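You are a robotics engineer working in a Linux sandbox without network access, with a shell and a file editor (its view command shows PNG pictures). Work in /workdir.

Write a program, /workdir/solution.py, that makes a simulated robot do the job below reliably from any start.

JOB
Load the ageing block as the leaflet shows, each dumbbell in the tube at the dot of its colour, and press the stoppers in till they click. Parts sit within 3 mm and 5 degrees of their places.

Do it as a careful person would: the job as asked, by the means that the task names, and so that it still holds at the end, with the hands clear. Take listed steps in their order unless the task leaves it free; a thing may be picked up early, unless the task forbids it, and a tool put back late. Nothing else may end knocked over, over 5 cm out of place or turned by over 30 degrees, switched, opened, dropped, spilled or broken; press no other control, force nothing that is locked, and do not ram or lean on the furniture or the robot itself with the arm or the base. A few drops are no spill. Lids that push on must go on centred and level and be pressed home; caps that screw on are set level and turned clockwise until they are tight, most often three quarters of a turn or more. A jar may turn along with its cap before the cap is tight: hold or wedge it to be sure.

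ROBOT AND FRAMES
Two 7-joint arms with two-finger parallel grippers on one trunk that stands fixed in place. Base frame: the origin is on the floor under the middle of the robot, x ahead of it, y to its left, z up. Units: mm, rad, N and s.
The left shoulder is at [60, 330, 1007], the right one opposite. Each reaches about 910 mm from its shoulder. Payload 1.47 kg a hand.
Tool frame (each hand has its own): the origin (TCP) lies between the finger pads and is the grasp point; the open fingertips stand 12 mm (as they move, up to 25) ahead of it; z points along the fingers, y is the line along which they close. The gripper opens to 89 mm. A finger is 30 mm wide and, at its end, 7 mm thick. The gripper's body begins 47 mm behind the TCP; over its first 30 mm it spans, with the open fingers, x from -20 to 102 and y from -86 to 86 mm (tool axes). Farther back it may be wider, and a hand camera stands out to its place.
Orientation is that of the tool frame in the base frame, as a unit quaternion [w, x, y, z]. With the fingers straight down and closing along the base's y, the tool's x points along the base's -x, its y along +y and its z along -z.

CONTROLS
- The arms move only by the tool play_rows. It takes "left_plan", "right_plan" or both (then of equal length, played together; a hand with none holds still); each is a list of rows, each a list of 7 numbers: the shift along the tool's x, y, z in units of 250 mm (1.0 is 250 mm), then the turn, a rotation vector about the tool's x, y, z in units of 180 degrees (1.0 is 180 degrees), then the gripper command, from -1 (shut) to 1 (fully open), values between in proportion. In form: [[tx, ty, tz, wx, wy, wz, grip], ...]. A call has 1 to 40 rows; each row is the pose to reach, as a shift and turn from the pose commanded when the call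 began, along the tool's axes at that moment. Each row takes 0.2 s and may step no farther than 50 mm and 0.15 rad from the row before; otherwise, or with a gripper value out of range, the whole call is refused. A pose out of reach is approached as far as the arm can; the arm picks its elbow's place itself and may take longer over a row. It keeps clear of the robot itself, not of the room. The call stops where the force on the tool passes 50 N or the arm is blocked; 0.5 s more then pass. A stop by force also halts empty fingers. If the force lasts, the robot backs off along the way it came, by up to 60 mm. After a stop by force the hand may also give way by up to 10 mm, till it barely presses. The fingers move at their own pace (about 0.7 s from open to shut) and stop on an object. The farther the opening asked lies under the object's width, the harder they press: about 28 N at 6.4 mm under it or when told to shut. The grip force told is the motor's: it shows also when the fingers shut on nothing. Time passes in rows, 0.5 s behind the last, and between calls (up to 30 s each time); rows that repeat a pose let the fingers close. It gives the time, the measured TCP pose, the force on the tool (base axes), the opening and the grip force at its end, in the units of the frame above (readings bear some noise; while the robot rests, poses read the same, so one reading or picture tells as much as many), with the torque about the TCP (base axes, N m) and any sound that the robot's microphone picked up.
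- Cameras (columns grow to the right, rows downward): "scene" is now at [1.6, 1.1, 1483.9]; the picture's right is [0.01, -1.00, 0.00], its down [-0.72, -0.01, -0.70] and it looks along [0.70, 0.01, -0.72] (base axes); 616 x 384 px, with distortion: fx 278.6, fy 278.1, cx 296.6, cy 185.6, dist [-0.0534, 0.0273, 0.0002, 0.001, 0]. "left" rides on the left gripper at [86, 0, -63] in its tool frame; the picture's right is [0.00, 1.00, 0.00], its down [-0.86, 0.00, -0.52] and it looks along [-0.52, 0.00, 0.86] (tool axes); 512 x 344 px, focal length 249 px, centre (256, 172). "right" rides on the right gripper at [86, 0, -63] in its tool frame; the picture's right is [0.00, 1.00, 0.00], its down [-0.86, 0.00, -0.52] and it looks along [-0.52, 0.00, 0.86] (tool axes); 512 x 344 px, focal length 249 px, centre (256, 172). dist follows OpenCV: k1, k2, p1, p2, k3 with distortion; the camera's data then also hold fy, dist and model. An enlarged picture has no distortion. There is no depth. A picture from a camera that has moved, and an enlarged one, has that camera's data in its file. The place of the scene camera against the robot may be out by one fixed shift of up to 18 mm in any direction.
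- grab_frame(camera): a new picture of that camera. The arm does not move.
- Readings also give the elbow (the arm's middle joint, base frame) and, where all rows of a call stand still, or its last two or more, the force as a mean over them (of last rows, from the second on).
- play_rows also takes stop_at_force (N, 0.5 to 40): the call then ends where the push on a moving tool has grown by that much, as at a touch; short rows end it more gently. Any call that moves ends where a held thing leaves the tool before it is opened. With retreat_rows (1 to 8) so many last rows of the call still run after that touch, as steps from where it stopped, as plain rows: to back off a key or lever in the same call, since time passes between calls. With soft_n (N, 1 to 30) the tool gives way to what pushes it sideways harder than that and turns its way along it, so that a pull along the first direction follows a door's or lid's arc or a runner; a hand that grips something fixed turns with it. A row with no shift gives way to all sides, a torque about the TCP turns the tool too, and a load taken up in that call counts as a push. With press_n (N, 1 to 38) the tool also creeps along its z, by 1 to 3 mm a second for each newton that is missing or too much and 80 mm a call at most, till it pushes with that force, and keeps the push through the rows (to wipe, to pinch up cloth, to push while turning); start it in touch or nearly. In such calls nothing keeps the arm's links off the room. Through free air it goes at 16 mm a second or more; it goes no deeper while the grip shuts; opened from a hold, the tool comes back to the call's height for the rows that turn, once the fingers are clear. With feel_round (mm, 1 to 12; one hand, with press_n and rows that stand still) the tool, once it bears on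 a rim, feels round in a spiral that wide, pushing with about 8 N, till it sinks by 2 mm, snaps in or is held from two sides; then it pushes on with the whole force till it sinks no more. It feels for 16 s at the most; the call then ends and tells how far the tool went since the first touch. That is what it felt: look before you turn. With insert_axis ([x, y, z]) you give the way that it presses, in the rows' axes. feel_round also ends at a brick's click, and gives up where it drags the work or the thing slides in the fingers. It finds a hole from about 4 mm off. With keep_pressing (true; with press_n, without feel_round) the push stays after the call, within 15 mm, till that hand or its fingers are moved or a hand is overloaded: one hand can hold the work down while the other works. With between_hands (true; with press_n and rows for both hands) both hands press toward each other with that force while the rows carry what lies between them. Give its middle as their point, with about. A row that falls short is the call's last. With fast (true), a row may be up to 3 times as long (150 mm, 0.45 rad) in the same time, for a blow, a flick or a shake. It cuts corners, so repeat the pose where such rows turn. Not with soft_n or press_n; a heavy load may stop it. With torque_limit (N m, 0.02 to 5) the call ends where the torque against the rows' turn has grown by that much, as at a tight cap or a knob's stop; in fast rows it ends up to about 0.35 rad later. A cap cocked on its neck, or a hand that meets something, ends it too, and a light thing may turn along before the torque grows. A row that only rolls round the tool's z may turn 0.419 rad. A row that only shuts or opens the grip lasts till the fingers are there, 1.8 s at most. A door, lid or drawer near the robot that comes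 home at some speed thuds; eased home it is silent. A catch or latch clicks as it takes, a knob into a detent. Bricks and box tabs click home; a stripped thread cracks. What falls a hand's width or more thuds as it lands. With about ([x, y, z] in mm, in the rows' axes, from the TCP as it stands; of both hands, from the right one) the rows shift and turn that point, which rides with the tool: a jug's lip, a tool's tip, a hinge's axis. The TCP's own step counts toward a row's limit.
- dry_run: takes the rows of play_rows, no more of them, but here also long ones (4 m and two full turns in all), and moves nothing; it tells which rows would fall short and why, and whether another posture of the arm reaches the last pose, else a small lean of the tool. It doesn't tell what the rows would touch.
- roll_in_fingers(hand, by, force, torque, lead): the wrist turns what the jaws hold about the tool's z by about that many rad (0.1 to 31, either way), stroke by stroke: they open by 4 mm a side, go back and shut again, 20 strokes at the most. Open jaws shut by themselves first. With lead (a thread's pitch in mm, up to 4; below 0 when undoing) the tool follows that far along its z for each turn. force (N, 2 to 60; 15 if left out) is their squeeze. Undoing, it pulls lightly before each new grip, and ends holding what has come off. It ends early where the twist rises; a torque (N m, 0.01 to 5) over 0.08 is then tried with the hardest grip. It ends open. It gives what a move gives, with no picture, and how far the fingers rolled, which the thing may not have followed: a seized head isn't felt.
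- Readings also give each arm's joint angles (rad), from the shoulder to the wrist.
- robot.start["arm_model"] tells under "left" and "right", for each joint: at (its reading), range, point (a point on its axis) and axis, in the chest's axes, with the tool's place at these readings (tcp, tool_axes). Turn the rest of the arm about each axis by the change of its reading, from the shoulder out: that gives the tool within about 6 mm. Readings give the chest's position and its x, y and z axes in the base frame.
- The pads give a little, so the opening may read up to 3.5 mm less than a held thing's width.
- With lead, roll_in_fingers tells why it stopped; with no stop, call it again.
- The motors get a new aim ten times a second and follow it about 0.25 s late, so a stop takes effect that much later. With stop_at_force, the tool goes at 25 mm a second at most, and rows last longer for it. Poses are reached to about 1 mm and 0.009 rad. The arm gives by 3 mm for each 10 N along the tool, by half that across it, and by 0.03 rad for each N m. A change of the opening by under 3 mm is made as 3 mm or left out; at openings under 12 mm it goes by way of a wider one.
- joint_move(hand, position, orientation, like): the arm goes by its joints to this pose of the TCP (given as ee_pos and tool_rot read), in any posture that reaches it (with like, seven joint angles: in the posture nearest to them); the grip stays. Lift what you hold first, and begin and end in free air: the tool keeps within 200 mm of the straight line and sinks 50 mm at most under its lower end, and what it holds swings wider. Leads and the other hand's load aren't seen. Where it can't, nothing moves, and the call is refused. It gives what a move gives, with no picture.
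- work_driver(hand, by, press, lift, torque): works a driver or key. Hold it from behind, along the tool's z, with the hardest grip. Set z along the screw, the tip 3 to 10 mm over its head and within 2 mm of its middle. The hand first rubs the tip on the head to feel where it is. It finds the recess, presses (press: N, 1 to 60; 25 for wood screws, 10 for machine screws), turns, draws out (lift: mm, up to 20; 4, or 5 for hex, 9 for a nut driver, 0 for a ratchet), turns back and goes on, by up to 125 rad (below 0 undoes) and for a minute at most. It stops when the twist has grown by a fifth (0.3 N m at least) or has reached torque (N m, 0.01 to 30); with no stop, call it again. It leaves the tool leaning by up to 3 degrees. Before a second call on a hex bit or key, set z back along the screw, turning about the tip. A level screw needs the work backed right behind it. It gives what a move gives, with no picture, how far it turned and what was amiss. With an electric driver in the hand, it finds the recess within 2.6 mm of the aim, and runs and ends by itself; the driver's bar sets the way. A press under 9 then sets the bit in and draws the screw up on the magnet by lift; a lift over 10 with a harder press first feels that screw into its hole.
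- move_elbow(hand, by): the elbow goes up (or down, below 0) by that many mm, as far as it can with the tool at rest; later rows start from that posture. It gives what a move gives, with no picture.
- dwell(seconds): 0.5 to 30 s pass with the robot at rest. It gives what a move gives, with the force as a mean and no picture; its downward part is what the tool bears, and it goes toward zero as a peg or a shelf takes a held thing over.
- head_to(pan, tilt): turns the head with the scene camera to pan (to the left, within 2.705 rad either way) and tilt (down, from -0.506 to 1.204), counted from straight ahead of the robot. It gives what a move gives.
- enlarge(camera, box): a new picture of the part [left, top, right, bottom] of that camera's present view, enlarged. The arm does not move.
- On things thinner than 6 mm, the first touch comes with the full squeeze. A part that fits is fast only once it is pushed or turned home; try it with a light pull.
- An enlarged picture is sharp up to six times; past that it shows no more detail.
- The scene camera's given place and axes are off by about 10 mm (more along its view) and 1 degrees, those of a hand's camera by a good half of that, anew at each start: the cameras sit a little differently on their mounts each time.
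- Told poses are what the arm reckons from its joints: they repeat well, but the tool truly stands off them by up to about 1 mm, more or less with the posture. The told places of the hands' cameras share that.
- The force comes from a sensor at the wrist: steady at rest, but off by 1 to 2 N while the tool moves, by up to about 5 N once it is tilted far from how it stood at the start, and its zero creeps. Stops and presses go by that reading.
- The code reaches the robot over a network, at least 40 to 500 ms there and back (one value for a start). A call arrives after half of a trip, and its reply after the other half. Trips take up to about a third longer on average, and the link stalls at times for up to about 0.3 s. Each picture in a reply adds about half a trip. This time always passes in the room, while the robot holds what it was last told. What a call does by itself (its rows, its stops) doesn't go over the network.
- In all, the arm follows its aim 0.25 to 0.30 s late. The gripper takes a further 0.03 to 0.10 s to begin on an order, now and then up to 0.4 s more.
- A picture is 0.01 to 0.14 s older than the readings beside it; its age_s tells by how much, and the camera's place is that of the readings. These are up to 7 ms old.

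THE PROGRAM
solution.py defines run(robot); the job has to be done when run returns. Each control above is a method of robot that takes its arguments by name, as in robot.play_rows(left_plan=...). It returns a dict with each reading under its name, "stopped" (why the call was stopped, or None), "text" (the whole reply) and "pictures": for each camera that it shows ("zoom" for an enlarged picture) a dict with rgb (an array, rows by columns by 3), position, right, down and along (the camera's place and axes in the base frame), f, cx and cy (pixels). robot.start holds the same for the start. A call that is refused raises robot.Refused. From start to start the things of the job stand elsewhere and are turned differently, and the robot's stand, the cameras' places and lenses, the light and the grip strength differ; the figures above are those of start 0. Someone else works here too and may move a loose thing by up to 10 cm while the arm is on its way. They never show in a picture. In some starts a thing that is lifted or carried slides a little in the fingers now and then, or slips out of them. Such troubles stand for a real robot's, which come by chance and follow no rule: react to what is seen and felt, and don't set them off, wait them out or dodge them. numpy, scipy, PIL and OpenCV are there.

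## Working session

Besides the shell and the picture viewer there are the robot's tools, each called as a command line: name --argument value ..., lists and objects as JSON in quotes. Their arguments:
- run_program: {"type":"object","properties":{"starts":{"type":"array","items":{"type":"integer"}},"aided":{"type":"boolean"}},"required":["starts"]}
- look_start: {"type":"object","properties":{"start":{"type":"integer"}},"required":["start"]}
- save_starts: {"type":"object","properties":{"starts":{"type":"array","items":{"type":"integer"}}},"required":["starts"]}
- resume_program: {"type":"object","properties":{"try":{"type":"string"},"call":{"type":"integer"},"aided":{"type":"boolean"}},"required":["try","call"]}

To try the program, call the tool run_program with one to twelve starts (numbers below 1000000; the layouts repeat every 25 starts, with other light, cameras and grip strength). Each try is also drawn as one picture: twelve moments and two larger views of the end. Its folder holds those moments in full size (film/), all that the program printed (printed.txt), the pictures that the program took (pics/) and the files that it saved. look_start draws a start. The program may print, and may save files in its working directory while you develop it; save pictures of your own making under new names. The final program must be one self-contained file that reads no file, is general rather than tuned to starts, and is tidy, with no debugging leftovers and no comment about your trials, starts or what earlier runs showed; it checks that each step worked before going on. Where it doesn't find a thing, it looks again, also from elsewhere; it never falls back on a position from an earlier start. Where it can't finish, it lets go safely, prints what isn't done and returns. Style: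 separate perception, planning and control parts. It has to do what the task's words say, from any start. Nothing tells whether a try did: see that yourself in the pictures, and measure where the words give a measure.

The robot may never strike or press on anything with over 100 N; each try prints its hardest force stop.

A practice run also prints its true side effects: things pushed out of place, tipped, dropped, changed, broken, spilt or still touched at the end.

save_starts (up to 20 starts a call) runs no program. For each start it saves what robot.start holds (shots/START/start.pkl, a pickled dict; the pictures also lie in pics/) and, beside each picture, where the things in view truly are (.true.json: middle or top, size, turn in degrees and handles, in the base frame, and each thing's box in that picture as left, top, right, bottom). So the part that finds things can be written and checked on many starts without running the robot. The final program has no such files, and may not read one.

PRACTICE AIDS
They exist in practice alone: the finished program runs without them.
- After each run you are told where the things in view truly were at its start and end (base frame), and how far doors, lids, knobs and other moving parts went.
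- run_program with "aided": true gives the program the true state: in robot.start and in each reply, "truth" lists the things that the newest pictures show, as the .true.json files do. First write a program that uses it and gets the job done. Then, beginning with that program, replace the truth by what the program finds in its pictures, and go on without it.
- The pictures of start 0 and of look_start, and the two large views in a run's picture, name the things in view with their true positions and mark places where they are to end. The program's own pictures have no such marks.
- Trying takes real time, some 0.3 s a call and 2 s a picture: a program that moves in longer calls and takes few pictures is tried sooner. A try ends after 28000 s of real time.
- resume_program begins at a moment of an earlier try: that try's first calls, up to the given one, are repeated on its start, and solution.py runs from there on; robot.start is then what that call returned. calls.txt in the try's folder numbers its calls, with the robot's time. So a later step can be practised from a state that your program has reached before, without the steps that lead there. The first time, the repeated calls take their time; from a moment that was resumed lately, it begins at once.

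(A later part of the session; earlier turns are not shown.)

```bash
cd /workdir && cat src/c_plan.py src/d_ctrl.py
```

```text
# ------------------------------------------------------------------ planning

SHOULDERS = {"left": np.array([60.0, 330.0, 1007.0]), "right": np.array([60.0, -330.0, 1007.0])}
ARM_SPAN, WRIST_LENGTH, WRIST_OFFSET = 648.8, 247.0, 76.0
PAD_HALF_WIDTH = 15.0
TILTS = np.radians([12, 22, 31, 40, 48, 55, 62, 68, 74, 80])
HEADINGS = np.radians(np.arange(-130, 131, 5.0))
PLUMB_VIEW = np.radians(31)
SPARE_TO_TAKE, SPARE_TO_LEAVE = 11.0, 4.0
UNFIT = 100.0


def tool_axes(heading, tilt):
    """Fingers lean from straight down towards the heading and close along a level line."""
    along = np.sin(tilt) * level(heading) - np.cos(tilt) * UP
    top = np.cos(tilt) * level(heading) + np.sin(tilt) * UP
    return np.column_stack([top, np.cross(along, top), along])


def finger_length(opening):
    """How far the fingertips stand ahead of the TCP."""
    return 55 * np.sqrt(1 - (opening / 110 - 0.149) ** 2) - 30


def grip_offset(width, depth, tilt):
    """The TCP against an upright part's top, (ahead, up), with the pads' low corner `depth` under that top."""
    tip = finger_length(width)
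    corner_ahead = tip * np.sin(tilt) - PAD_HALF_WIDTH * np.cos(tilt)
    corner_below = tip * np.cos(tilt) + PAD_HALF_WIDTH * np.sin(tilt)
    return -max(corner_ahead, -5.0), corner_below - depth


def hand_outline(opening, tilt):
    """Rows (ahead, up, inner, outer) from the TCP that trace the hand, grown by the room it needs."""
    gap, tip = opening / 2, finger_length(opening)
    boxes = [(-15, 15, tip - 9, tip, gap, gap + 7), (-15, 15, tip - 40, tip - 9, gap, gap + 14),
             (-17, 17, tip - 52, tip - 40, gap - 4, gap + 26), (-17, 17, tip - 64, tip - 52, gap - 8, gap + 40),
             (-17, 17, tip - 90, tip - 64, 0, gap + 53), (-23, 106, -77, -44, 0, 57), (-44, 106, -115, -74, 0, 60),
             (-52, 52, -200, -115, 0, 60), (-75, 75, -300, -200, 0, 75)]
    rows = []
    for x0, x1, z0, z1, inner, outer in boxes:
        share = np.linspace(0, 1, 13)
        x = np.r_[np.full(13, x0), x0 + share * (x1 - x0), np.full(13, x1)]
        z = np.r_[z0 + share * (z1 - z0), np.full(13, z1), z0 + share * (z1 - z0)]
        rows.append(np.column_stack([x * np.cos(tilt) + z * np.sin(tilt), x * np.sin(tilt) - z * np.cos(tilt),
                                     np.full(39, inner), np.full(39, outer)]))
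    return np.vstack(rows)


def reach_margin(side, positions, headings, tilt):
    """How much farther the arm could stretch with the TCP at these places."""
    along = np.sin(tilt) * level(headings) - np.cos(tilt) * UP
    wrist = positions - WRIST_LENGTH * along - SHOULDERS[side]
    axial = (wrist * along).sum(-1)
    radial = np.sqrt(np.maximum((wrist ** 2).sum(-1) - axial ** 2, 0))
    return ARM_SPAN - np.hypot(radial - WRIST_OFFSET, axial)


@dataclass
class Obstacles:
    """Upright columns (x, y, top, radius) on the bench, and the leaflet that leans back behind the block."""
    columns: np.ndarray
    bench: float
    leaflet: np.ndarray

    def clearance(self, positions, headings, tilt, opening):
        ahead, up, inner, outer = hand_outline(opening, tilt).T
        forward, sideways = level(headings), level(headings + np.pi / 2)
        height = positions[:, 2:] + up
        room = height.min(1) - self.bench - 14
        for column in self.columns:
            offset = column[:3] - positions
            along = (offset * forward).sum(1)[:, None] - ahead
            across = abs((offset * sideways).sum(1))[:, None]
            beside = np.hypot(along, np.maximum(np.maximum(inner - across, across - outer), 0)) - column[3]
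            room = np.minimum(room, np.maximum(beside, height - column[2]).min(1))
        x = positions[:, :1] + forward[:, :1] * ahead + abs(sideways[:, :1]) * outer
        y = positions[:, 1:2] + forward[:, 1:2] * ahead
        before = self.leaflet[0] + 0.6 * (height - self.bench) - x
        return np.minimum(room, np.maximum(before, abs(y - self.leaflet[1]) - outer - 270).min(1))


@dataclass
class Layout:
    """Where block, rack and tray stand, which parts are still in stock and which are loaded."""
    places: dict = field(default_factory=dict)
    stock: dict = field(default_factory=lambda: {(kind, slot): point + kind.stock_top * UP
                                                 for kind in KINDS for slot, point in enumerate(kind.slots)})
    loaded: set = field(default_factory=set)

    @property
    def bench(self):
        return self.places["block"][2]

    def stock_top(self, kind, slot):
        return in_base(self.places[kind.board], self.stock[kind, slot])

    def note_stock(self, kind, slot, top):
        place = self.places[kind.board]
        self.stock[kind, slot] = (top - place[:3]) @ turn(place[3] * UP)

    def seat_top(self, kind, seat):
        return in_base(self.places["block"], kind.seats[seat] + kind.seated_top * UP)

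    def obstacles(self, without=()):
        tops = [(self.stock_top(*part), part[0].width) for part in self.stock if part[0].board in self.places]
        tops += [(self.seat_top(*part), part[0].width) for part in self.loaded]
        columns = [[*top, width / 2] for top, width in tops if all(flat_distance(top, spot) > 5 for spot in without)]
        for name, place in self.places.items():
            y, top, radius = {"block": (0, BLOCK_TOP, 42), "rack": (44, 31, 24), "tray": (44, 41, 20)}[name]
            columns += [[*point, radius] for point in in_base(place, row(range(-90, 91, 30), y) + top * UP)]
        return Obstacles(np.array(columns), self.bench, self.leaflet_foot())

    def leaflet_foot(self):
        """The nearest that the leaflet can stand: just behind whatever lies before it."""
        outlines = np.vstack([in_base(place, FIXTURES[name].points) for name, place in self.places.items()])
        middle = self.places["block"][1]
        return np.array([outlines[abs(outlines[:, 1] - middle) < 200, 0].max() + 8, middle])


@dataclass(frozen=True)
class Grasp:
    """A way to hold a part: `headings` are those at its slot and at its goal, `height` is its top's on the way."""
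    side: str
    width: float
    depth: float
    tilt: float
    height: float = 0.0
    headings: tuple = ()
    cost: float = 0.0

    @property
    def style(self):
        return self.side, self.width, self.tilt

    def positions(self, tops, headings):
        ahead, up = grip_offset(self.width, self.depth, self.tilt)
        return tops + ahead * level(headings) + up * UP

    def pose(self, top, stage):
        return Pose(self.positions(top, self.headings[stage]), tool_axes(self.headings[stage], self.tilt))

    def raised(self, top, stage):
        return self.pose(np.r_[top[:2], self.height], stage)


def heading_costs(grasp, top, spare, headings, heights, obstacles):
    """Costs of holding a part at a place, by carrying height and heading: UNFIT and more where the hand can't."""
    positions = grasp.positions(top, headings)
    low = reach_margin(grasp.side, positions, headings, grasp.tilt)
    high = reach_margin(grasp.side, positions + (heights - top[2])[:, None, None] * UP, headings, grasp.tilt)
    reach = np.minimum(low, high + 5)
    room = np.full(len(headings), -9.0)
    room[low > 0] = obstacles.clearance(positions[low > 0], headings[low > 0], grasp.tilt, grasp.width + spare)
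    outward = top - SHOULDERS[grasp.side]
    askew = abs(wrapped(headings - np.arctan2(outward[1], outward[0])))
    cost = np.maximum(45 - reach, 0) ** 2 / 100 + np.maximum(5 - room, 0) ** 2 + askew ** 2
    return cost + UNFIT * ((reach < 5) | (room < 1) | (askew > np.radians(115)))


def way_is_clear(grasp, kind, source, goal, obstacles):
    """Whether the hand and the part, even if it has slid down in the fingers, pass over everything."""
    tops = np.linspace(np.r_[source[:2], grasp.height], np.r_[goal[:2], grasp.height], 40)
    headings = np.linspace(*grasp.headings, 40)
    in_the_way = obstacles.columns[obstacles.columns[:, 2] > grasp.height - kind.length - grasp.depth - 8]
    return (all(flat_distance(tops, column[:3]).min() > column[3] + kind.width / 2 + 12 for column in in_the_way)
            and obstacles.clearance(grasp.positions(tops, headings), headings, grasp.tilt, grasp.width).min() > 10)


def plan_grasps(layout, kind, slot, goal):
    """Ways to take a part from its slot and bring its top to the goal, best first."""
    source = layout.stock_top(kind, slot)
    obstacles = layout.obstacles(without=(source, goal))
    lowest = layout.bench + kind.mouth
    floors = np.linspace(max(obstacles.columns[:, 2].max(), lowest), lowest, 3)
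    holds = [(kind.width, HEADINGS, HEADINGS, 0)]
    if kind is DUMBBELL:
        yaws = np.array([[layout.places[name][3]] for name in (kind.board, "block")]) + [0, np.pi]
        holds = [(kind.width, *wrapped(yaws + np.pi / 2), 0), (DUMBBELL_THICKNESS, *wrapped(yaws), 40)]
    grasps = []
    for side, tilt, (rank, depth), (width, first, second, handicap) in itertools.product(
            SIDES, TILTS, enumerate(kind.grip_depths), holds):
        grasp, heights = Grasp(side, width, depth, tilt), floors + 12 + depth + kind.length
        costs = (heading_costs(grasp, source, SPARE_TO_TAKE, first, heights, obstacles)[:, :, None]
                 + heading_costs(grasp, goal, SPARE_TO_LEAVE, second, heights, obstacles)[:, None]
                 + 0.3 * (first[:, None] - second) ** 2)
        for height, table in zip(heights, costs):
            if table.min() < UNFIT:
                i, j = np.unravel_index(table.argmin(), table.shape)
                cost = table.min() + handicap + 2 * rank + 8 * (tilt - PLUMB_VIEW) ** 2 + (heights[0] - height) / 20
                grasps.append(replace(grasp, height=height, headings=(first[i], second[j]), cost=cost))
    return [grasp for grasp in sorted(set(grasps), key=lambda grasp: grasp.cost)[:20]
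            if way_is_clear(grasp, kind, source, goal, obstacles)]


def plan_order(layout):
    """The leaflet's order; the thermometer comes earlier only where the loaded tubes would shut the hand out."""
    others = KINDS[:-1]
    for count in range(len(others), -1, -1):
        loaded = set(itertools.product(others[:count], range(len(HOLES))))
        then = replace(layout, loaded=loaded, stock={part: top for part, top in layout.stock.items() if part not in loaded})
        if plan_grasps(then, THERMOMETER, 0, layout.seat_top(THERMOMETER, 0)):
            return others[:count] + (THERMOMETER,) + others[count:]
    return KINDS


def plan_view(side, target, distance, obstacles, swing=0.0, plumb=False):
    """A pose that aims the hand's camera at the target from above, or holds it plumb over the target; its cost."""
    outward = target - SHOULDERS[side]
    wished = np.arctan2(outward[1], outward[0]) + swing
    best = (None, np.inf)
    for tilt in TILTS[TILTS < np.radians(60 if plumb else 75)]:
        axes = np.array([tool_axes(heading, tilt) for heading in HEADINGS])
        positions = target - axes @ MOUNT.position + distance * (UP if plumb else -axes @ MOUNT.axes[:, 2])
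        cost = (wrapped(HEADINGS - wished) ** 2 + 3 * (tilt - PLUMB_VIEW) ** 2
                + np.maximum(35 - reach_margin(side, positions, HEADINGS, tilt), 0) / 10
                + np.maximum(15 - obstacles.clearance(positions, HEADINGS, tilt, FULL_OPENING), 0))
        if cost.min() < best[1]:
            best = Pose(positions[cost.argmin()], axes[cost.argmin()]), cost.min()
    return best


def plan_calibration(side, target, obstacles):
    """Views of the target that differ in heading, roll, tilt and place."""
    first, left, right = (plan_view(side, target, 240, obstacles, swing)[0] for swing in (0, -0.8, 0.8))
    forward, sideways = level(first.heading), first.axes[:, 1]
    return [first, first.shifted(60 * sideways), first.turned(0.4 * forward, target), left,
            first.turned(0.2 * sideways, target), right, first.turned(-0.4 * forward, target),
            first.shifted(-60 * sideways), first.shifted(40 * UP - 50 * forward)]


def plan_counter_shift(loads, drifts, load):
    """The shift that cancels the hand's drift at a load, from its drifts at the loads so far."""
    return -load * np.dot(loads, drifts) / (np.dot(loads, loads) + 4)


def swing_between(first, second):
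    """A pose halfway between two that turns through the robot's front, never round its back."""
    middle = (first.heading + second.heading) / 2
    ends = [pose.turned((middle - pose.heading) * UP, pose.position) for pose in (first, second)]
    return ends[0].towards(ends[1], 0.5)


def backed_off(pose, height):
    """The pose drawn back along the fingers till it is at least that high."""
    return pose.shifted(pose.axes[:, 2] * max(height - pose.position[2], 0) / pose.axes[2, 2])


# ------------------------------------------------------------------- control

OUTWARD = {"left": 1, "right": -1}
PARKED = {side: Pose(np.array([430.0, 380 * sign, 1170]), tool_axes(0.0, PLUMB_VIEW)) for side, sign in OUTWARD.items()}
READY = {side: Pose(np.array([620.0, 450 * sign, 1090]), tool_axes(0.2 * sign, 0.7)) for side, sign in OUTWARD.items()}
EASY_POSTURE = [-0.2, 0.0, 0.0, 2.2, 0.0, 0.4, 0.0]
CLEAR_HEIGHT = 1060.0
WORK_SPOT = np.array([640.0, 0.0, 830.0])
MOST_ROWS = 40
ATTEMPTS = 4
PRESS_OPENING = 14.0
SIDE_GIVE = 0.5


class Setback(Exception):
    """A step didn't work out; it may be tried again."""


class Arm:
    """One arm with its gripper and camera: moves in base coordinates and keeps the latest readings."""

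    def __init__(self, robot, side):
        self.robot, self.side = robot, side
        self.note(robot.start)
        self.grip = self.opening
        self.correction = np.zeros(6)
        self.rests_at = None

    def note(self, reply):
        w, x, y, z = reply[f"{self.side}_tool_rot"]
        self.pose = Pose(np.array(reply[f"{self.side}_ee_pos"], float), Rotation.from_quat([x, y, z, w]).as_matrix())
        self.force = np.array(reply.get(f"{self.side}_mean force", reply[f"{self.side}_contact_force"]), float)
        self.opening = reply[f"{self.side}_opening"]
        self.text = reply.get("text", "")
        self.stopped = reply.get("stopped")

    def rows(self, path):
        command = float(np.clip(2 * self.grip / FULL_OPENING - 1, -1, 1))
        return {f"{self.side}_plan": [[*(self.pose.axes.T @ (pose.position - self.pose.position) / 250).tolist(),
                                       *(turn_vector(self.pose.axes.T @ pose.axes) / np.pi).tolist(), command]
                                      for pose in path]}

    def play(self, path, **options):
        self.rests_at = None
        self.note(self.robot.play_rows(**self.rows(path), **options))
        return not self.stopped and "out of reach" not in self.text

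    def can_follow(self, *poses):
        count = MOST_ROWS // len(poses)
        path = [first.towards(second, (k + 1) / count)
                for first, second in zip((self.pose, *poses), poses) for k in range(count)]
        return "fall short" not in self.robot.dry_run(**self.rows(path))["text"]

    def move(self, goal, step=35.0, **options):
        """Goes to a pose on a straight line; False if the arm was stopped or fell short."""
        while True:
            angle = np.linalg.norm(turn_vector(self.pose.axes.T @ goal.axes))
            count = int(max(np.linalg.norm(goal.position - self.pose.position) / step, angle / 0.13)) + 1
            path = [self.pose.towards(goal, (k + 1) / count) for k in range(min(count, MOST_ROWS))]
            arrived = self.play(path, **options)
            if count <= MOST_ROWS or not arrived:
                return arrived

    def go(self, *poses, **options):
        for pose in poses:
            if not self.move(pose, **options):
                raise Setback(self.stopped or "the arm fell short")

    def settle(self, pose):
        """Goes to a pose and takes up what the arm then stands off it."""
        for _ in range(4):
            if (np.linalg.norm(pose.position - self.pose.position) < 0.35
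                    and np.linalg.norm(turn_vector(self.pose.axes.T @ pose.axes)) < 0.004):
                break
            self.go(pose)

    def feel_down(self, goal, force, step=0.8):
        """Sinks slowly until it is at the goal or meets something; tells how far above the goal it ends."""
        self.move(goal, step=step, stop_at_force=force)
        return self.pose.position[2] - goal.position[2]

    def creep(self, *shifts):
        """Makes small shifts slowly and evenly, then rests so that the force is a mean."""
        path = [self.pose]
        for shift in shifts:
            count, begin = min(int(np.linalg.norm(shift) / 0.8) + 1, 30), path[-1]
            path += [begin.shifted(shift * (k + 1) / count) for k in range(count)]
        self.play(path[1:] + path[-1:] * 3)

        self.grip = opening
        self.play([self.pose])

    def rest_force(self):
        self.play([self.pose] * 3)
        return self.force

    def swing_to(self, pose, **options):
        """Travels over the bench."""
        if abs(pose.heading - self.pose.heading) > np.pi / 2:
            self.go(swing_between(self.pose, pose), **options)
        self.go(pose, **options)

    def travel(self, pose):
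        """Goes to a pose over the top of everything; False if it didn't get there."""
        if self.pose.position[2] < CLEAR_HEIGHT - 2:
            self.move(backed_off(self.pose, CLEAR_HEIGHT))
        self.grip = FULL_OPENING
        with suppress(Setback):
            self.swing_to(backed_off(pose, CLEAR_HEIGHT))
            return pose.position[2] >= CLEAR_HEIGHT or self.move(pose)
        return False

    def unwind(self, pose):
        """Goes to a pose in free air by the joints, into the posture from which the bench is easiest to reach."""
        x, y, z, w = Rotation.from_matrix(pose.axes).as_quat().tolist()
        with suppress(self.robot.Refused):
            self.note(self.robot.joint_move(hand=self.side, position=pose.position.tolist(), orientation=[w, x, y, z],
                                            like=EASY_POSTURE))

    def park(self):
        """Draws back out of the other arm's way."""
        pose = PARKED[self.side]
        if self.rests_at is not pose and not self.travel(pose):
            self.unwind(pose)
        self.rests_at = pose

    def get_ready(self):
        pose = READY[self.side]
        if self.rests_at is not pose:
            self.travel(pose)
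            self.unwind(pose)
        self.rests_at = pose

    def look(self):
        return View(self.robot.grab_frame(camera=self.side)["pictures"][self.side], self.correction)

    def look_closely(self, point, size):
        """An enlarged picture of about that many mm round a point."""
        seen = (point - self.pose.position - self.pose.axes @ MOUNT.position) @ self.pose.axes @ MOUNT.axes
        half = np.clip(size / 2 / seen[2] * FOCAL, 29, FRAME[1] / 2 - 1) * FRAME / FRAME[1]
        middle = np.clip(seen[:2] / seen[2] * FOCAL + FRAME / 2, half, FRAME - half)
        reply = self.robot.enlarge(camera=self.side, box=np.r_[middle - half, middle + half].tolist())
        return View(reply["pictures"]["zoom"], self.correction)
```

```bash
cd /workdir && cat src/e_job.py
```

```text
class Surveyor:
    """Looks with the hands' cameras and keeps the layout up to date."""

    def __init__(self, arms, layout):
        self.arms, self.layout = arms, layout

    def use(self, side):
        """One arm works at a time."""
        for arm in self.arms.values():
            if arm.side != side:
                arm.park()
        if self.arms[side].rests_at is PARKED[side]:
            self.arms[side].get_ready()
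        return self.arms[side]

    def look_down(self, target, distance, swing=0.0, plumb=False):
        """Brings the camera that gets there best over a target."""
        views = {side: plan_view(side, target, distance, self.layout.obstacles(), swing, plumb) for side in SIDES}
        side = min(SIDES, key=lambda side: views[side][1] + flat_distance(target, SHOULDERS[side]) / 1000)
        arm, pose = self.use(side), views[side][0]
        if not arm.travel(pose):
            arm.get_ready()
            arm.travel(pose)
        arm.rest_force()
        return arm

    def survey(self):
        for arm in self.arms.values():
            arm.unwind(PARKED[arm.side])
            arm.park()
        self.find_block()
        bench = np.mean([self.calibrate(side) for side in SIDES])
        block = self.layout.places["block"]
        block[2] = bench
        for name, usual in (("tray", -1), ("rack", 1)):
            self.find(name, [np.array([WORK_SPOT[0], block[1] + usual * y, bench]) for y in (280, 170, 420, -280)])

    def find_block(self):
        """A first, rough place of the block, and with it the height of the bench."""
        for side, y in (("left", 110), ("right", -110), ("left", 300), ("right", -300)):
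            arm = self.use(side)
            arm.move(Pose(np.array([WORK_SPOT[0] - 50, y, 1200]), tool_axes(-0.3 * np.sign(y), PLUMB_VIEW)))
            view = arm.look()
            place, score = max((search(view, FIXTURES["block"], WORK_SPOT + [0, y, z], 260, 3, ALL_ROUND)
                                for z in (-20, 0, 20)), key=lambda found: found[1])
            log('block', place, score)
            if score > 0.65:
                self.layout.places["block"] = place
                return
        raise Setback("the block wasn't found")

    def calibrate(self, side):
        """Finds how a hand's camera sits on its mount, from views of the block; gives the height of the bench."""
        for _ in range(ATTEMPTS):
            arm, block, views, places = self.use(side), self.layout.places["block"], [], []
            for pose in plan_calibration(side, block[:3] + BLOCK_TOP * UP, self.layout.obstacles()):
                arm.move(pose)
                arm.rest_force()
                view = arm.look()
                rough = search(view, FIXTURES["block"], block[:3], 35, 2, block[3] + np.radians(np.arange(-6, 7, 2)))[0]
                place, share = refine(view, BLOCK_FACE, rough, free=(0, 1, 2, 3))
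                if share > 0.6:
                    views.append(view)
                    places.append(place)
            arm.park()
            if len(views) >= 6:
                correction, block, misfit = calibrate(views, places)
                log('cal', side, len(views), correction[:3], correction[3:] * 1e3, block, '%.2f' % misfit)
                if misfit < 0.25:
                    arm.correction, self.layout.places["block"] = correction, block
                    return block[2]
            self.find_block()
        raise Setback("the cameras couldn't be set right")

    def find(self, name, spots):
        """Seeks a fixture from over each spot in turn and measures it from straight above; gives that view."""
        for spot in spots:
            for _ in range(3):
                view = self.look_down(spot + BLOCK_TOP * UP, 280).look()
                place = see_fixture(view, name, spot)
                if place is None:
                    break
                if flat_distance(place[:3], spot) < 40:
                    self.layout.places[name] = place
                    return view
                spot = place[:3]
        raise Setback(f"the {name} wasn't found")

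    def find_again(self, name):
        known = self.layout.places[name][:3]
        return self.find(name, [known + shift for shift in ([0, 0, 0], [0, 100, 0], [0, -100, 0], [-70, 0, 0])])

    def pair_colours(self):
        """For each hole the slot of the dumbbell that has its dot's colour."""
        view = self.find_again("rack")
        tabs = [view.colour(in_base(self.layout.places["rack"], row(np.linspace(-4, 4, 9), 0) + top))
                for (kind, _), top in self.layout.stock.items() if kind is DUMBBELL]
        view = self.find_again("block")
        dots = [view.colour(in_base(self.layout.places["block"], rings(4, dot + BLOCK_TOP * UP).points)) for dot in DOTS]
        log('colours', match_colours(dots, tabs), *np.round(dots), *np.round(tabs))
        return match_colours(dots, tabs)

    def follow(self, arm, name):
        """Measures a fixture from where the hand is, so that the hand's own errors drop out."""
        view, known = arm.look(), self.layout.places[name]
        place = follow_fixture(view, name, known)
        if place is None:
            moved = see_fixture(view, name, known[:3])
            self.layout.places[name] = known if moved is None else moved
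            raise Setback(f"the {name} isn't where it was")
        self.layout.places[name] = place

    def locate(self, arm, kind, top, yaw=0.0):
        return see_part(arm.look_closely(top, kind.width + 40), kind, top, 6, yaw)

    def look_into_tube(self, seat):
        """The dumbbell's top against its seat and the way that it leans, or None."""
        for swing in (0.0, 0.6):
            arm = self.look_down(self.layout.seat_top(DUMBBELL, seat), 190, swing, plumb=True)
            self.follow(arm, "block")
            middle = self.layout.seat_top(DUMBBELL, seat)
            seen = see_dumbbell(arm.look_closely(middle, 45), middle)
            if seen:
                return seen[0] - middle, seen[1]
        return None

    def off_centre(self, kind, name, spot):
        """From straight above: how far a part's top is off a spot on a fixture, or None if it isn't there."""
        arm = self.look_down(in_base(self.layout.places[name], spot), 170, plumb=True)
        self.follow(arm, name)
        top = in_base(self.layout.places[name], spot)
        seen = self.locate(arm, kind, top)
        return None if seen is None else seen - top

    def off_seat(self, kind, seat):
        return self.off_centre(kind, "block", kind.seats[seat] + kind.seated_top * UP)

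    def is_seated(self, kind, seat):
        return (self.look_into_tube(seat) if kind is DUMBBELL else self.off_seat(kind, seat)) is not None

    def mouth_offset(self, kind, seat):
        """Tubes have play in the block, so the mouth that takes a stopper or a pipe is off the seat's middle."""
        offset = self.off_seat({STOPPER: TUBE, VENT: STOPPER}[kind], seat) if kind in (STOPPER, VENT) else None
        log('  mouth', offset)
        return np.zeros(3) if offset is None else offset

    def slant(self, kind):
        """Where a part's lower end is against its top. The thermometer leans in its slot, and stays so when held."""
        offset = self.off_centre(kind, kind.board, kind.slots[0] + kind.stock_top * UP) if kind is THERMOMETER else None
        log('  slant', offset)
        return np.zeros(3) if offset is None else -1.6 * offset / max(np.linalg.norm(offset) / 2, 1)

    def find_part(self, kind, slot):
        """Seeks a part in its slot and then all round it, on its board and on the bench."""
        self.find_again(kind.board)
        board, known = self.layout.places[kind.board], self.layout.stock_top(kind, slot)
        others = [self.layout.stock_top(*part) for part in self.layout.stock if part[0] is kind and part[1] != slot]
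        others += [self.layout.seat_top(*part) for part in self.layout.loaded if part[0] is kind]
        for shift in ([0, 0, 0], [0, 80, 0], [0, -80, 0], [-70, 0, 0], [60, 0, 0]):
            arm = self.look_down(known + shift, 230)
            top = self.locate(arm, kind, known, board[3])
            if top is None:
                view = arm.look()
                top = see_part(view, kind, known, 130, board[3], others)
                if top is not None:
                    on_board = (abs((top - board[:3]) @ turn(board[3] * UP))[:2] < BOARD_SIZE / 2).all()
                    height = self.layout.bench + (kind.stock_top if on_board else kind.length)
                    sight = (top - view.position) * (height - view.position[2]) / (top - view.position)[2]
                    top = self.locate(arm, kind, view.position + sight, board[3])
            if top is not None:
                self.layout.note_stock(kind, slot, top)
                return True
        return False


class Handling:
    """What one hand does with one part."""

    def __init__(self, surveyor, grasp, kind, slot):
        self.surveyor, self.layout, self.arm = surveyor, surveyor.layout, surveyor.use(grasp.side)
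        self.grasp, self.kind, self.slot = grasp, kind, slot

    def holds(self):
        width = self.grasp.width
        return self.arm.grip < width and max(width - 3, 1.5) < self.arm.opening < width + 1.5

    def check_hold(self):
        if not self.holds():
            raise Setback("it isn't in the fingers")

    @property
    def source(self):
        return self.layout.stock_top(self.kind, self.slot)

    def visit_board(self):
        self.arm.swing_to(backed_off(self.grasp.raised(self.source, 0), CLEAR_HEIGHT))
        self.surveyor.follow(self.arm, self.kind.board)

    def approach(self, goal):
        """Goes over the part; False if the arm couldn't take it from there to the goal."""
        arm, grasp = self.arm, self.grasp
        arm.get_ready()
        start, end = grasp.raised(self.source, 0), grasp.raised(goal, 1)
        entry = backed_off(start, CLEAR_HEIGHT)
        route = [grasp.pose(self.source, 0), start, swing_between(start, end), end, grasp.pose(goal, 1), end]
        if not arm.can_follow(swing_between(arm.pose, entry), entry, start, *route):
            log('  dry run failed')
            return False
        self.visit_board()
        arm.grip = grasp.width + SPARE_TO_TAKE
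        arm.go(grasp.raised(self.source, 0), grasp.pose(self.source + (grasp.depth + 22) * UP, 0))
        return arm.can_follow(*route)

    def pick(self):
        arm, grasp, kind = self.arm, self.grasp, self.kind
        top = self.surveyor.locate(arm, kind, self.source, self.layout.places[kind.board][3])
        if top is None:
            raise Setback("it isn't where it was")
        self.layout.note_stock(kind, self.slot, top)
        arm.settle(grasp.pose(top + (grasp.depth + 4) * UP, 0))
        if arm.feel_down(grasp.pose(top, 0), 5, step=2.5) > 2.5:
            raise Setback("the fingers met something")
        arm.settle(grasp.pose(top, 0))
        arm.set_grip(grasp.width - 4 if kind is STOPPER else max(grasp.width - 7, 0))
        self.check_hold()
        arm.go(grasp.pose(np.r_[top[:2], self.layout.bench + kind.holder_top + kind.length + grasp.depth], 0), step=4)
        arm.go(grasp.raised(top, 0), step=20)
        self.check_hold()

    def foot_offset(self, slant):
        """Where the held part's lower end is against where it would be if the part hung straight."""
        arm, grasp = self.arm, self.grasp
        if self.kind is DUMBBELL and grasp.width == DUMBBELL.width:
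            foot = arm.pose.position - grasp.positions(DUMBBELL.length * UP, arm.pose.heading)
            seen = see_foot(arm.look_closely(foot, 30), foot, arm.pose.heading)
            if seen is not None:
                return seen - foot
        return turn((grasp.headings[1] - grasp.headings[0]) * UP) @ slant

    def bring(self, top, stage, mouth):
        """Carries the part over a place and sinks till its lower end is a little above the mouth there."""
        self.arm.swing_to(self.grasp.raised(top, stage), step=30)
        if not self.arm.move(self.over(top, stage, mouth), step=8, stop_at_force=6):
            raise Setback("something is in the way")
        self.check_hold()

    def over(self, top, stage, mouth):
        return self.grasp.pose(np.r_[top[:2], self.layout.bench + mouth + self.kind.length + self.grasp.depth], stage)

    def insert(self, top, stage, mouth):
        """Lowers the part home; where it lands on the rim, it tries all round."""
        arm, grasp = self.arm, self.grasp
        for offset in [np.zeros(3)] + [radius * level(k * np.pi / 3) for radius in (2, 4) for k in range(6)]:
            arm.settle(self.over(top + offset, stage, mouth))
            for force in (3, 5):
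                short = arm.feel_down(grasp.pose(top + offset, stage), force)
                log('  insert', offset, force, '%.1f' % short, arm.force)
                if short < 2:
                    break
            self.check_hold()
            if short < grasp.depth - 2:
                return
        raise Setback("it didn't go in")

    def release(self):
        self.arm.set_grip(max(self.grasp.width + SPARE_TO_LEAVE, 12.5))
        self.arm.go(self.arm.pose.shifted((self.grasp.depth + 15) * UP), step=8)

    def drop(self, top):
        """Lets the part go from rest, so that it falls straight."""
        self.arm.settle(self.grasp.pose(top, 1))
        self.arm.rest_force()
        self.release()

    def press(self, top, most):
        """Presses a stopper down with the corners of the fingertips; tells whether it clicked.

        The arm yields sideways under load. That would rock the tube and the dumbbell in it, so it is taken out.
        """
        arm, axes = self.arm, self.grasp.pose(top, 1).axes
        corner = np.array([-PAD_HALF_WIDTH, 0, finger_length(PRESS_OPENING)])
        arm.set_grip(PRESS_OPENING)
        arm.settle(Pose(top + 4 * UP - axes @ corner, axes))
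        zero, start = arm.rest_force(), arm.pose.point(corner)
        sent, shift, loads, drifts = np.zeros(3), -5 * UP, [], []
        for _ in range(20):
            arm.creep(shift)
            sent, force, moved = sent + shift, arm.force - zero, arm.pose.point(corner) - start
            clicked = "snap" in arm.text
            if clicked or force[2] > most or moved[2] < -11:
                break
            loads.append(force[2])
            drifts.append(moved - sent - SIDE_GIVE * force)
            shift = (plan_counter_shift(loads, drifts, force[2] + 3.3) - sent) * FLAT - 3 * UP
        log('  press', clicked, force)
        arm.creep(moved[2] * UP - sent, 3 * UP)
        arm.go(arm.pose.shifted(22 * UP))
        arm.set_grip(self.grasp.width + SPARE_TO_LEAVE)
        return clicked

    def draw_upright(self, top, lean, foot):
        """Sets the held pipe's end lightly on a leaning dumbbell's top and draws that top over the foot."""
        arm = self.arm
        for inward in (2.0, 3.5):
            contact = top - inward * lean + self.kind.length * UP
            arm.settle(self.over(contact, 1, DUMBBELL.mouth))
            if arm.feel_down(self.grasp.pose(contact + 4 * UP, 1), 3, step=2.5) < 12:
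                break
        else:
            raise Setback("the pipe didn't get into the tube")
        zero = arm.rest_force()
        for _ in range(12):
            arm.play([arm.pose.shifted(-0.8 * UP)] * 3)
            if arm.force[2] - zero[2] > 2.2:
                break
        log('  touch', arm.pose.position - self.grasp.pose(contact, 1).position, arm.force - zero)
        self.dbg('touch')
        way = ((foot - top) @ lean) * lean
        arm.play([arm.pose.shifted(way * min(k / 14, 1)) for k in range(1, 18)])
        log('  drawn', way, arm.pose.position - self.grasp.pose(contact, 1).position, arm.force - zero)
        self.dbg('drawn')
        arm.go(arm.pose.shifted(5 * UP), step=0.7)
        self.dbg('lifted')
        arm.go(self.over(foot, 1, DUMBBELL.mouth), step=4)

    def put_back(self):
        """Returns the part to where it was taken from, as deep as it will go."""
        with suppress(Setback):
            self.arm.swing_to(self.grasp.raised(self.source, 0), step=30)
            self.visit_board()
        with suppress(Setback):
            self.bring(self.source, 0, self.kind.holder_top)
        with suppress(Setback):
            self.insert(self.source, 0, self.kind.holder_top)
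        self.release()

    def rise(self):
        height = self.grasp.raised(np.zeros(3), 0).position[2]
        if self.arm.pose.position[2] < height - 2:
            self.arm.move(self.arm.pose.at_height(height), step=20)

    def finish(self):
        """Leaves the hand empty and clear of everything."""
        if self.holds():
            self.rise()
            self.put_back()
        elif self.arm.grip < self.grasp.width:
            self.arm.set_grip(max(self.arm.opening, self.grasp.width) + SPARE_TO_LEAVE)
        self.rise()


class Job:
    """Loads the block step by step."""

    def __init__(self, robot):
        self.arms = {side: Arm(robot, side) for side in SIDES}
        self.layout = Layout()
        self.surveyor = Surveyor(self.arms, self.layout)
        self.dumbbell_slots, self.slot, self.tried, self.flaws = [], None, [], []

    @contextmanager
    def holding(self, kind, slots, goal):
        """Picks a part, in a new way if one has failed before; whatever happens then, the hand ends empty and clear."""
        options = [(grasp, slot) for slot in slots for grasp in plan_grasps(self.layout, kind, slot, goal)]
        for _ in range(min(len(options), 20)):
            options.sort(key=lambda option: option[0].cost + 15 * self.tried.count(option[0].style))
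            grasp, self.slot = options.pop(0)
            self.tried.append(grasp.style)
            log(kind.name, self.slot, f"{grasp.side} t{np.degrees(grasp.tilt):.0f} h{np.degrees(grasp.headings[0]):.0f}>{np.degrees(grasp.headings[1]):.0f} c{grasp.cost:.0f} w{grasp.width} z{grasp.height:.0f}")
            hand = Handling(self.surveyor, grasp, kind, self.slot)
            try:
                if hand.approach(goal):
                    hand.pick()
                    yield hand
                    return
            finally:
                hand.finish()
        self.slot = None
        raise Setback("no way to reach it")

    def slots(self, kind):
        return [slot for other, slot in self.layout.stock if other is kind]

    def goal(self, kind, seat):
        """Where a part's top is when the hand lets go. The fingers can't follow a dumbbell into its tube."""
        top = self.layout.seat_top(kind, seat)
        if kind is DUMBBELL:
            top[2] = self.layout.bench + kind.mouth + 2 + kind.grip_depths[0]
        return top

    def transfer(self, kind, seat):
        slots = [slot for slot in self.slots(kind) if kind is not DUMBBELL or slot == self.dumbbell_slots[seat]]
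        aside, slant = self.surveyor.mouth_offset(kind, seat), self.surveyor.slant(kind)
        with self.holding(kind, slots, self.goal(kind, seat)) as hand:
            hand.bring(self.goal(kind, seat) + aside, 1, kind.mouth)
            self.surveyor.follow(hand.arm, "block")
            top = self.goal(kind, seat) + aside - hand.foot_offset(slant)
            hand.insert(top, 1, kind.mouth)
            if kind is DUMBBELL:
                hand.drop(top)
                return
            hand.release()
            if kind is STOPPER and not any(hand.press(top, most) for most in (30, 36, 40)):
                self.flaws.append(f"stopper {seat + 1} didn't click")
            seen = self.surveyor.locate(hand.arm, kind, top)
            if seen is None or flat_distance(seen, top) > 4:
                raise Setback("it isn't seen in its seat")

    def stand_up(self, seat):
        """Checks that a dumbbell stands in its tube, and rights it with the end of a vent pipe if it leans."""
        foot, self.tried = np.zeros(3), []
        for attempt in range(2 * ATTEMPTS + 1):
            seen = self.surveyor.look_into_tube(seat)
            if seen is None:
                raise Setback("it isn't seen in its tube")
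            offset, lean = seen
            if not lean.any():
                return
            if attempt == 2 * ATTEMPTS:
                break
            foot = np.clip(foot - 1.8 * lean * (attempt > 0), -3, 3)
            try:
                goal = self.layout.seat_top(DUMBBELL, seat) + VENT.length * UP
                with self.holding(VENT, self.slots(VENT), goal) as hand:
                    hand.bring(goal + offset, 1, DUMBBELL.mouth)
                    self.surveyor.follow(hand.arm, "block")
                    middle = self.layout.seat_top(DUMBBELL, seat)
                    hand.draw_upright(middle + offset, lean, middle + foot)
            except Setback as why:
                log('!! SETBACK stand', why)
        self.flaws.append(f"dumbbell {seat + 1} leans in its tube")

    def load(self, kind, seat):
        """Brings one part into its seat; after a setback it looks at how things stand and tries again."""
        if kind is STOPPER:
            with suppress(Setback):
                self.stand_up(seat)
        self.tried = []
        for _ in range(ATTEMPTS):
            self.slot = None
            try:
                self.transfer(kind, seat)
                slot, seated = self.slot, kind is not DUMBBELL or self.surveyor.is_seated(kind, seat)
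            except Setback as why:
                log('!! SETBACK', kind.name, seat, why)
                slot = self.slot
                self.surveyor.find_again("block")
                seated = slot is not None and self.surveyor.is_seated(kind, seat)
            if seated:
                del self.layout.stock[kind, slot]
                self.layout.loaded.add((kind, seat))
                if kind is DUMBBELL:
                    self.stand_up(seat)
                return
            if slot is not None and not self.surveyor.find_part(kind, slot):
                del self.layout.stock[kind, slot]

    def run(self):
        self.surveyor.survey()
        self.dumbbell_slots = self.surveyor.pair_colours()
        for kind in plan_order(self.layout):
            shoulder = SHOULDERS["left" if kind.board == "rack" else "right"]
            for seat in sorted(range(len(kind.seats)), key=lambda k: -flat_distance(self.layout.seat_top(kind, k), shoulder)):
                if kind in (TUBE, THERMOMETER) or (KINDS[KINDS.index(kind) - 1], seat) in self.layout.loaded:
                    try:
                        self.load(kind, seat)
                    except Setback as why:
                        self.flaws.append(f"{kind.name} {seat + 1}: {why}")

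    def wind_up(self):
        for arm in self.arms.values():
            arm.park()
        self.flaws += [f"{kind.name} {seat + 1} isn't loaded" for kind in KINDS for seat in range(len(kind.seats))
                       if (kind, seat) not in self.layout.loaded]
        print("Not done: " + "; ".join(self.flaws) if self.flaws else "The block is loaded.")


def run(robot):
    job = Job(robot)
    try:
        job.run()
    except (Setback, robot.Refused) as why:
        job.flaws.append(str(why))
    job.wind_up()
```

```bash
cd /workdir && cat dev/hook.py dev/lib.py dev/sn.py dev/when.py dev/mkstate.py dev/x1.py dev/x6.py; ls runs | tail -20
```

```text
# ---- dev instrumentation (truth only used for logging)
import pickle,time,traceback,zlib
np.set_printoptions(precision=2,suppress=True,linewidth=220)
_logf=open('log.txt','w');RES=[];G={'truth':[],'clock':0,'job':None,'snaps':[]}
def log(*a): _logf.write('%6.1f '%G['clock']+' '.join(map(str,a))+'\n');_logf.flush()
NAMES={TUBE:'ageing tube',DUMBBELL:'small dumbbell',STOPPER:'stopper',VENT:'vent pipe',THERMOMETER:'dial thermometer'}
def near(kind,X):
    t=[t for t in G['truth'] if t['name']==NAMES[kind]]
    return min(t,key=lambda t:np.linalg.norm(np.array(t['centre'])-X)) if t else None
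_note=Arm.note
def note(s,reply):
    _note(s,reply);G['truth']=reply.get('truth') or G['truth'];G['clock']=reply['clock'];s.q=reply[s.side+'_joint angles']
    h=[l for l in s.text.split('\n') if 'heard' in l]
    if h and 'snap' not in h[0]: log('   HEARD',h);RES.append('heard')
    if s.stopped and 'as was asked' not in s.stopped: log('   STOPPED',s.stopped,s.pose.position,s.q)
    if 'out of reach' in s.text: log('   SHORT',s.pose.position,s.q)
Arm.note=note
class Spy:
    def __init__(s,r): s._r=r
    def __getattr__(s,n):
        f=getattr(s._r,n)
        if n not in('grab_frame','enlarge'): return f
        def g(**k):
            reply=f(**k);a=G['job'].arms[k['camera']];G['truth']=reply.get('truth') or G['truth']
            for p in reply['pictures'].values():
                q=dict(p);q['rgb']=cv2.imencode('.png',p['rgb'])[1]
                G['snaps'].append(dict(clock=G['clock'],pic=q,side=a.side,corr=a.correction,truth=G['truth'],pose=(a.pose.position,a.pose.axes),w=a.opening,places={k:v.copy() for k,v in G['job'].layout.places.items()},tag=G.get('tag','')))
            return reply
        return g
def held(h,tag):
    arm,g,kind=h.arm,h.grasp,h.kind
    a,u=grip_offset(g.width,g.depth,g.tilt);c=arm.pose.position-a*level(arm.pose.heading)-(u+kind.length/2)*UP;t=near(kind,c)
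    if t:
        d=np.array(t['centre'])-c
        if np.linalg.norm(d)<45:
            log('  held',tag,d,t['tilt'],'w',arm.opening)
            if 4.5<np.linalg.norm(d) or t['tilt']>3: RES.append('slid(%s%.0f/%d)'%(kind.name[:4],d[2],t['tilt']))
def wrap(cls,name,before=None,after=None):
    f=getattr(cls,name)
    def g(s,*a,**k):
        old=G.get('tag','');G['tag']=old+'/'+name+''.join(':'+x.name[:4] for x in a if isinstance(x,Kind) and name=='load')
        try:
            if before: before(s,*a)
            r=f(s,*a,**k)
            if after: after(s,r,*a)
            return r
        finally: G['tag']=old
    setattr(cls,name,g)
def state(kind,seat):
    L=G['job'].layout;c=L.seat_top(kind,seat)-kind.length/2*UP;t=near(kind,c)
    if t and np.linalg.norm(t['centre']-c)<24: return np.array(t['centre'])-c,t['tilt'],round(wrapped(t['yaw']-np.degrees(L.places['block'][3]),180))
def placed(s,r,kind,seat):
    st=state(kind,seat);log('  placed',kind.name,seat,st)
    if kind in (STOPPER,VENT):
        d=state(DUMBBELL,seat)
        if d and d[1]>3: RES.append('LEANS%d'%seat)
def looked(s,r,seat):
    st=state(DUMBBELL,seat);log('  looked',seat,r,'TRUE',st)
    if 'stand_up' in G['tag']: RES.append(('?' if r is None else 'L' if r[1].any() else 'U')+('%d'%st[1] if st else ''))
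def dbg(h,tag):
    t=near(DUMBBELL,h.arm.pose.position)
    if t: log('    ',tag,t['centre'],t['tilt'],t['yaw'])
Handling.dbg=dbg
_log=log
def log(*a):
    _log(*a)
    if str(a[0]).startswith('!!'): RES.append('SB(%s)'%' '.join(map(str,a[1:]))[:40])
wrap(Handling,'insert',before=lambda s,*a:held(s,'insert'));wrap(Job,'load',after=placed);wrap(Surveyor,'look_into_tube',after=looked)
wrap(Job,'stand_up');wrap(Handling,'approach',after=lambda s,r,*a:r or RES.append('dry'));wrap(Handling,'foot_offset');wrap(Handling,'pick');wrap(Handling,'put_back')
for n in ('follow','locate','find','calibrate','find_part'): wrap(Surveyor,n)
_run=run;_init=Job.__init__
def init(s,r): _init(s,r);G['job']=s
Job.__init__=init
def closing(robot):
    job=G['job'];L=job.layout;b=L.places['block'];mid=in_base(b,np.array([-23,8,70.]));G['tag']='closing';opts=[]
    for y in (150,300,450,600):
        for side,sg in zip(SIDES,(1,-1)):
            p=np.array([400.,sg*y,1080.]);h=np.arctan2(*(mid-p)[1::-1]);opts.append((abs(abs(wrapped(h-b[3],np.pi))-0.75),side,Pose(p,tool_axes(h,np.radians(76)))))
    for c,side,pose in sorted(opts,key=lambda o:o[0]):
        arm=job.surveyor.use(side)
        arm.get_ready()
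        if arm.can_follow(pose):
            arm.move(pose);arm.rest_force();arm.look()
            for k in range(4): arm.look_closely(L.seat_top(DUMBBELL,k)-10*UP,70)
            arm.park();break
    G['truth']=robot.grab_frame(camera='scene').get('truth') or []
    RES.append('END%s'%[(lambda st:st and (st[1],round(float(np.hypot(*st[0][:2])))))(state(DUMBBELL,k)) for k in range(4)])
def run(robot):
    try:
        _run(Spy(robot));closing(robot)
    except Exception as e: log(traceback.format_exc());print('EXC',repr(e)[:80])
    pickle.dump(G['snaps'],open('snaps.pkl','wb'))
    print(*RES,'t=%.0f'%G['clock'])
import pickle,glob,sys,time
for f in ('a_head','b_see','c_plan'): exec(open(f'/workdir/src/{f}.py').read())
np.set_printoptions(precision=2,suppress=True,linewidth=220)
def log(*a): pass
def load(d): return pickle.load(open(d+'/data.pkl','rb'))
def tr(T,n): return sorted([t for t in T if t['name']==n and t['centre'][1]<620],key=lambda t:-t['centre'][1])
def draw(view,shape,sc=2,col=(0,255,0),im=None):
    if im is None: im=cv2.resize(view.rgb[...,::-1].astype('u1'),None,fx=sc,fy=sc,interpolation=cv2.INTER_CUBIC)
    for p in view.project(shape.points): cv2.circle(im,tuple(int(round(v)) for v in (p+.5)*sc-.5),1 if sc>1 else 0,col,-1)
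    return im
def sheet(ims,cols,name='pics/s.png'):
    ims=list(ims)
    while len(ims)%cols: ims.append(ims[0]*0)
    cv2.imwrite('/workdir/'+name,np.vstack([np.hstack(ims[i:i+cols]) for i in range(0,len(ims),cols)]))
def snaps(d):
    S=pickle.load(open(d+'/snaps.pkl','rb'))
    for s in S: s['pic']['rgb']=cv2.imdecode(s['pic']['rgb'],1)
    return S
def view(s): return View(s['pic'],s['corr'])
def img(s,sc=1):
    im=cv2.resize(np.ascontiguousarray(s['pic']['rgb'][...,::-1]),None,fx=sc,fy=sc,interpolation=cv2.INTER_AREA if sc<1 else cv2.INTER_CUBIC)
    cv2.putText(im,'%.0f %s'%(s['clock'],s['tag'][-32:]),(4,16),0,.5,(0,255,255),1);return im
exec(open('dev/lib.py').read())
S=snaps(sys.argv[1]);sel=[s for s in S if eval(sys.argv[4],{'t':s['clock'],'g':s['tag']})]
sheet([img(s,float(sys.argv[3])) for s in sel[:24]],int(sys.argv[2]))
# usage: when.py RUNDIR name x y radius  -> changes in truth of the thing near (x,y)
exec(open('dev/lib.py').read())
S=pickle.load(open(sys.argv[1]+'/snaps.pkl','rb'));n=sys.argv[2];p=np.array([float(sys.argv[3]),float(sys.argv[4])]);last=None
for s in S:
    o=[(t['centre'],t['tilt'],t['yaw']) for t in s['truth'] if t['name']==n and np.linalg.norm(np.array(t['centre'][:2])-p)<float(sys.argv[5])]
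    if o and o!=last: print('%.0f'%s['clock'],s['tag'][-40:],o)
    if o: last=o
    elif len(sys.argv)>6: print('%.0f'%s['clock'],'-')
# usage: mkstate.py RUNDIR clock loaded_kinds  -> dev/state.py (embedded state for resume)
exec(open('dev/lib.py').read())
S=[s for s in snaps(sys.argv[1]) if s['clock']<=float(sys.argv[2])]
corr={s['side']:s['corr'].tolist() for s in S}
open('dev/state.py','w').write('STATE=%r\n'%dict(corr=corr,places={k:v.tolist() for k,v in S[-1]['places'].items()},n=int(sys.argv[3]))+'''
def restore(robot):
    job=Job(Spy(robot));L=job.layout
    L.places={k:np.array(v) for k,v in STATE['places'].items()}
    for s,c in STATE['corr'].items(): job.arms[s].correction=np.array(c)
    for k in KINDS[:STATE['n']]:
        for i in range(4): L.loaded.add((k,i));del L.stock[k,i]
    return job
''')
WATCH={}
def tell(tag):
    if 'seat' not in WATCH: return
    L=G['job'].layout;s=WATCH['seat'];o=[]
    for k in (DUMBBELL,TUBE,STOPPER):
        c=L.seat_top(k,s)-k.length/2*UP;t=near(k,c)
        o.append((t['centre'],t['tilt']) if t and flat_distance(t['centre'],c)<15 else None)
    log('     ',tag,*o)
_play=Arm.play
def play(s,path,**o):
    r=_play(s,path,**o);tell('%s %s F%s w%.1f'%(G.get('tag','')[-8:],s.pose.position,s.force,s.opening));return r
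Arm.play=play
def watch(h,top,*a):
    L=h.layout;WATCH['seat']=int(np.argmin([flat_distance(L.seat_top(TUBE,k),top) for k in range(4)]))
    r=h.arm.robot._r;c=L.seat_top(DUMBBELL,WATCH['seat'])
    for cam in ('scene','right','left'):
        G['truth']=r.grab_frame(camera=cam)['truth'];t=near(DUMBBELL,c)
        if t and flat_distance(t['centre'],c)<15: log('seen by',cam);break
wrap(Handling,'insert',before=watch);wrap(Handling,'release');wrap(Handling,'press');wrap(Handling,'finish',before=lambda *a:WATCH.clear())
def run(robot):
    job=restore(robot)
    try:
        for seat in range(2): job.load(STOPPER,seat)
    except Exception as e: log(traceback.format_exc());print('EXC',repr(e)[:80])
    pickle.dump(G['snaps'],open('snaps.pkl','wb'));print(*RES,'t=%.0f'%G['clock'])
def run(robot):
    job=restore(robot)
    try:
        job.load(STOPPER,1)
    except Exception as e: log(traceback.format_exc());print('EXC',repr(e)[:80])
    pickle.dump(G['snaps'],open('snaps.pkl','wb'));print(*RES,'t=%.0f'%G['clock'])
024_start34
025_start50
025_start51
025_start52
025_start53
025_start54
025_start56
025_start57
025_start58
025_start60
025_start61
026_start51
027_start51
028_start56
029_start56
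030_start56
031_start50
031_start54
031_start56
031_start61
```

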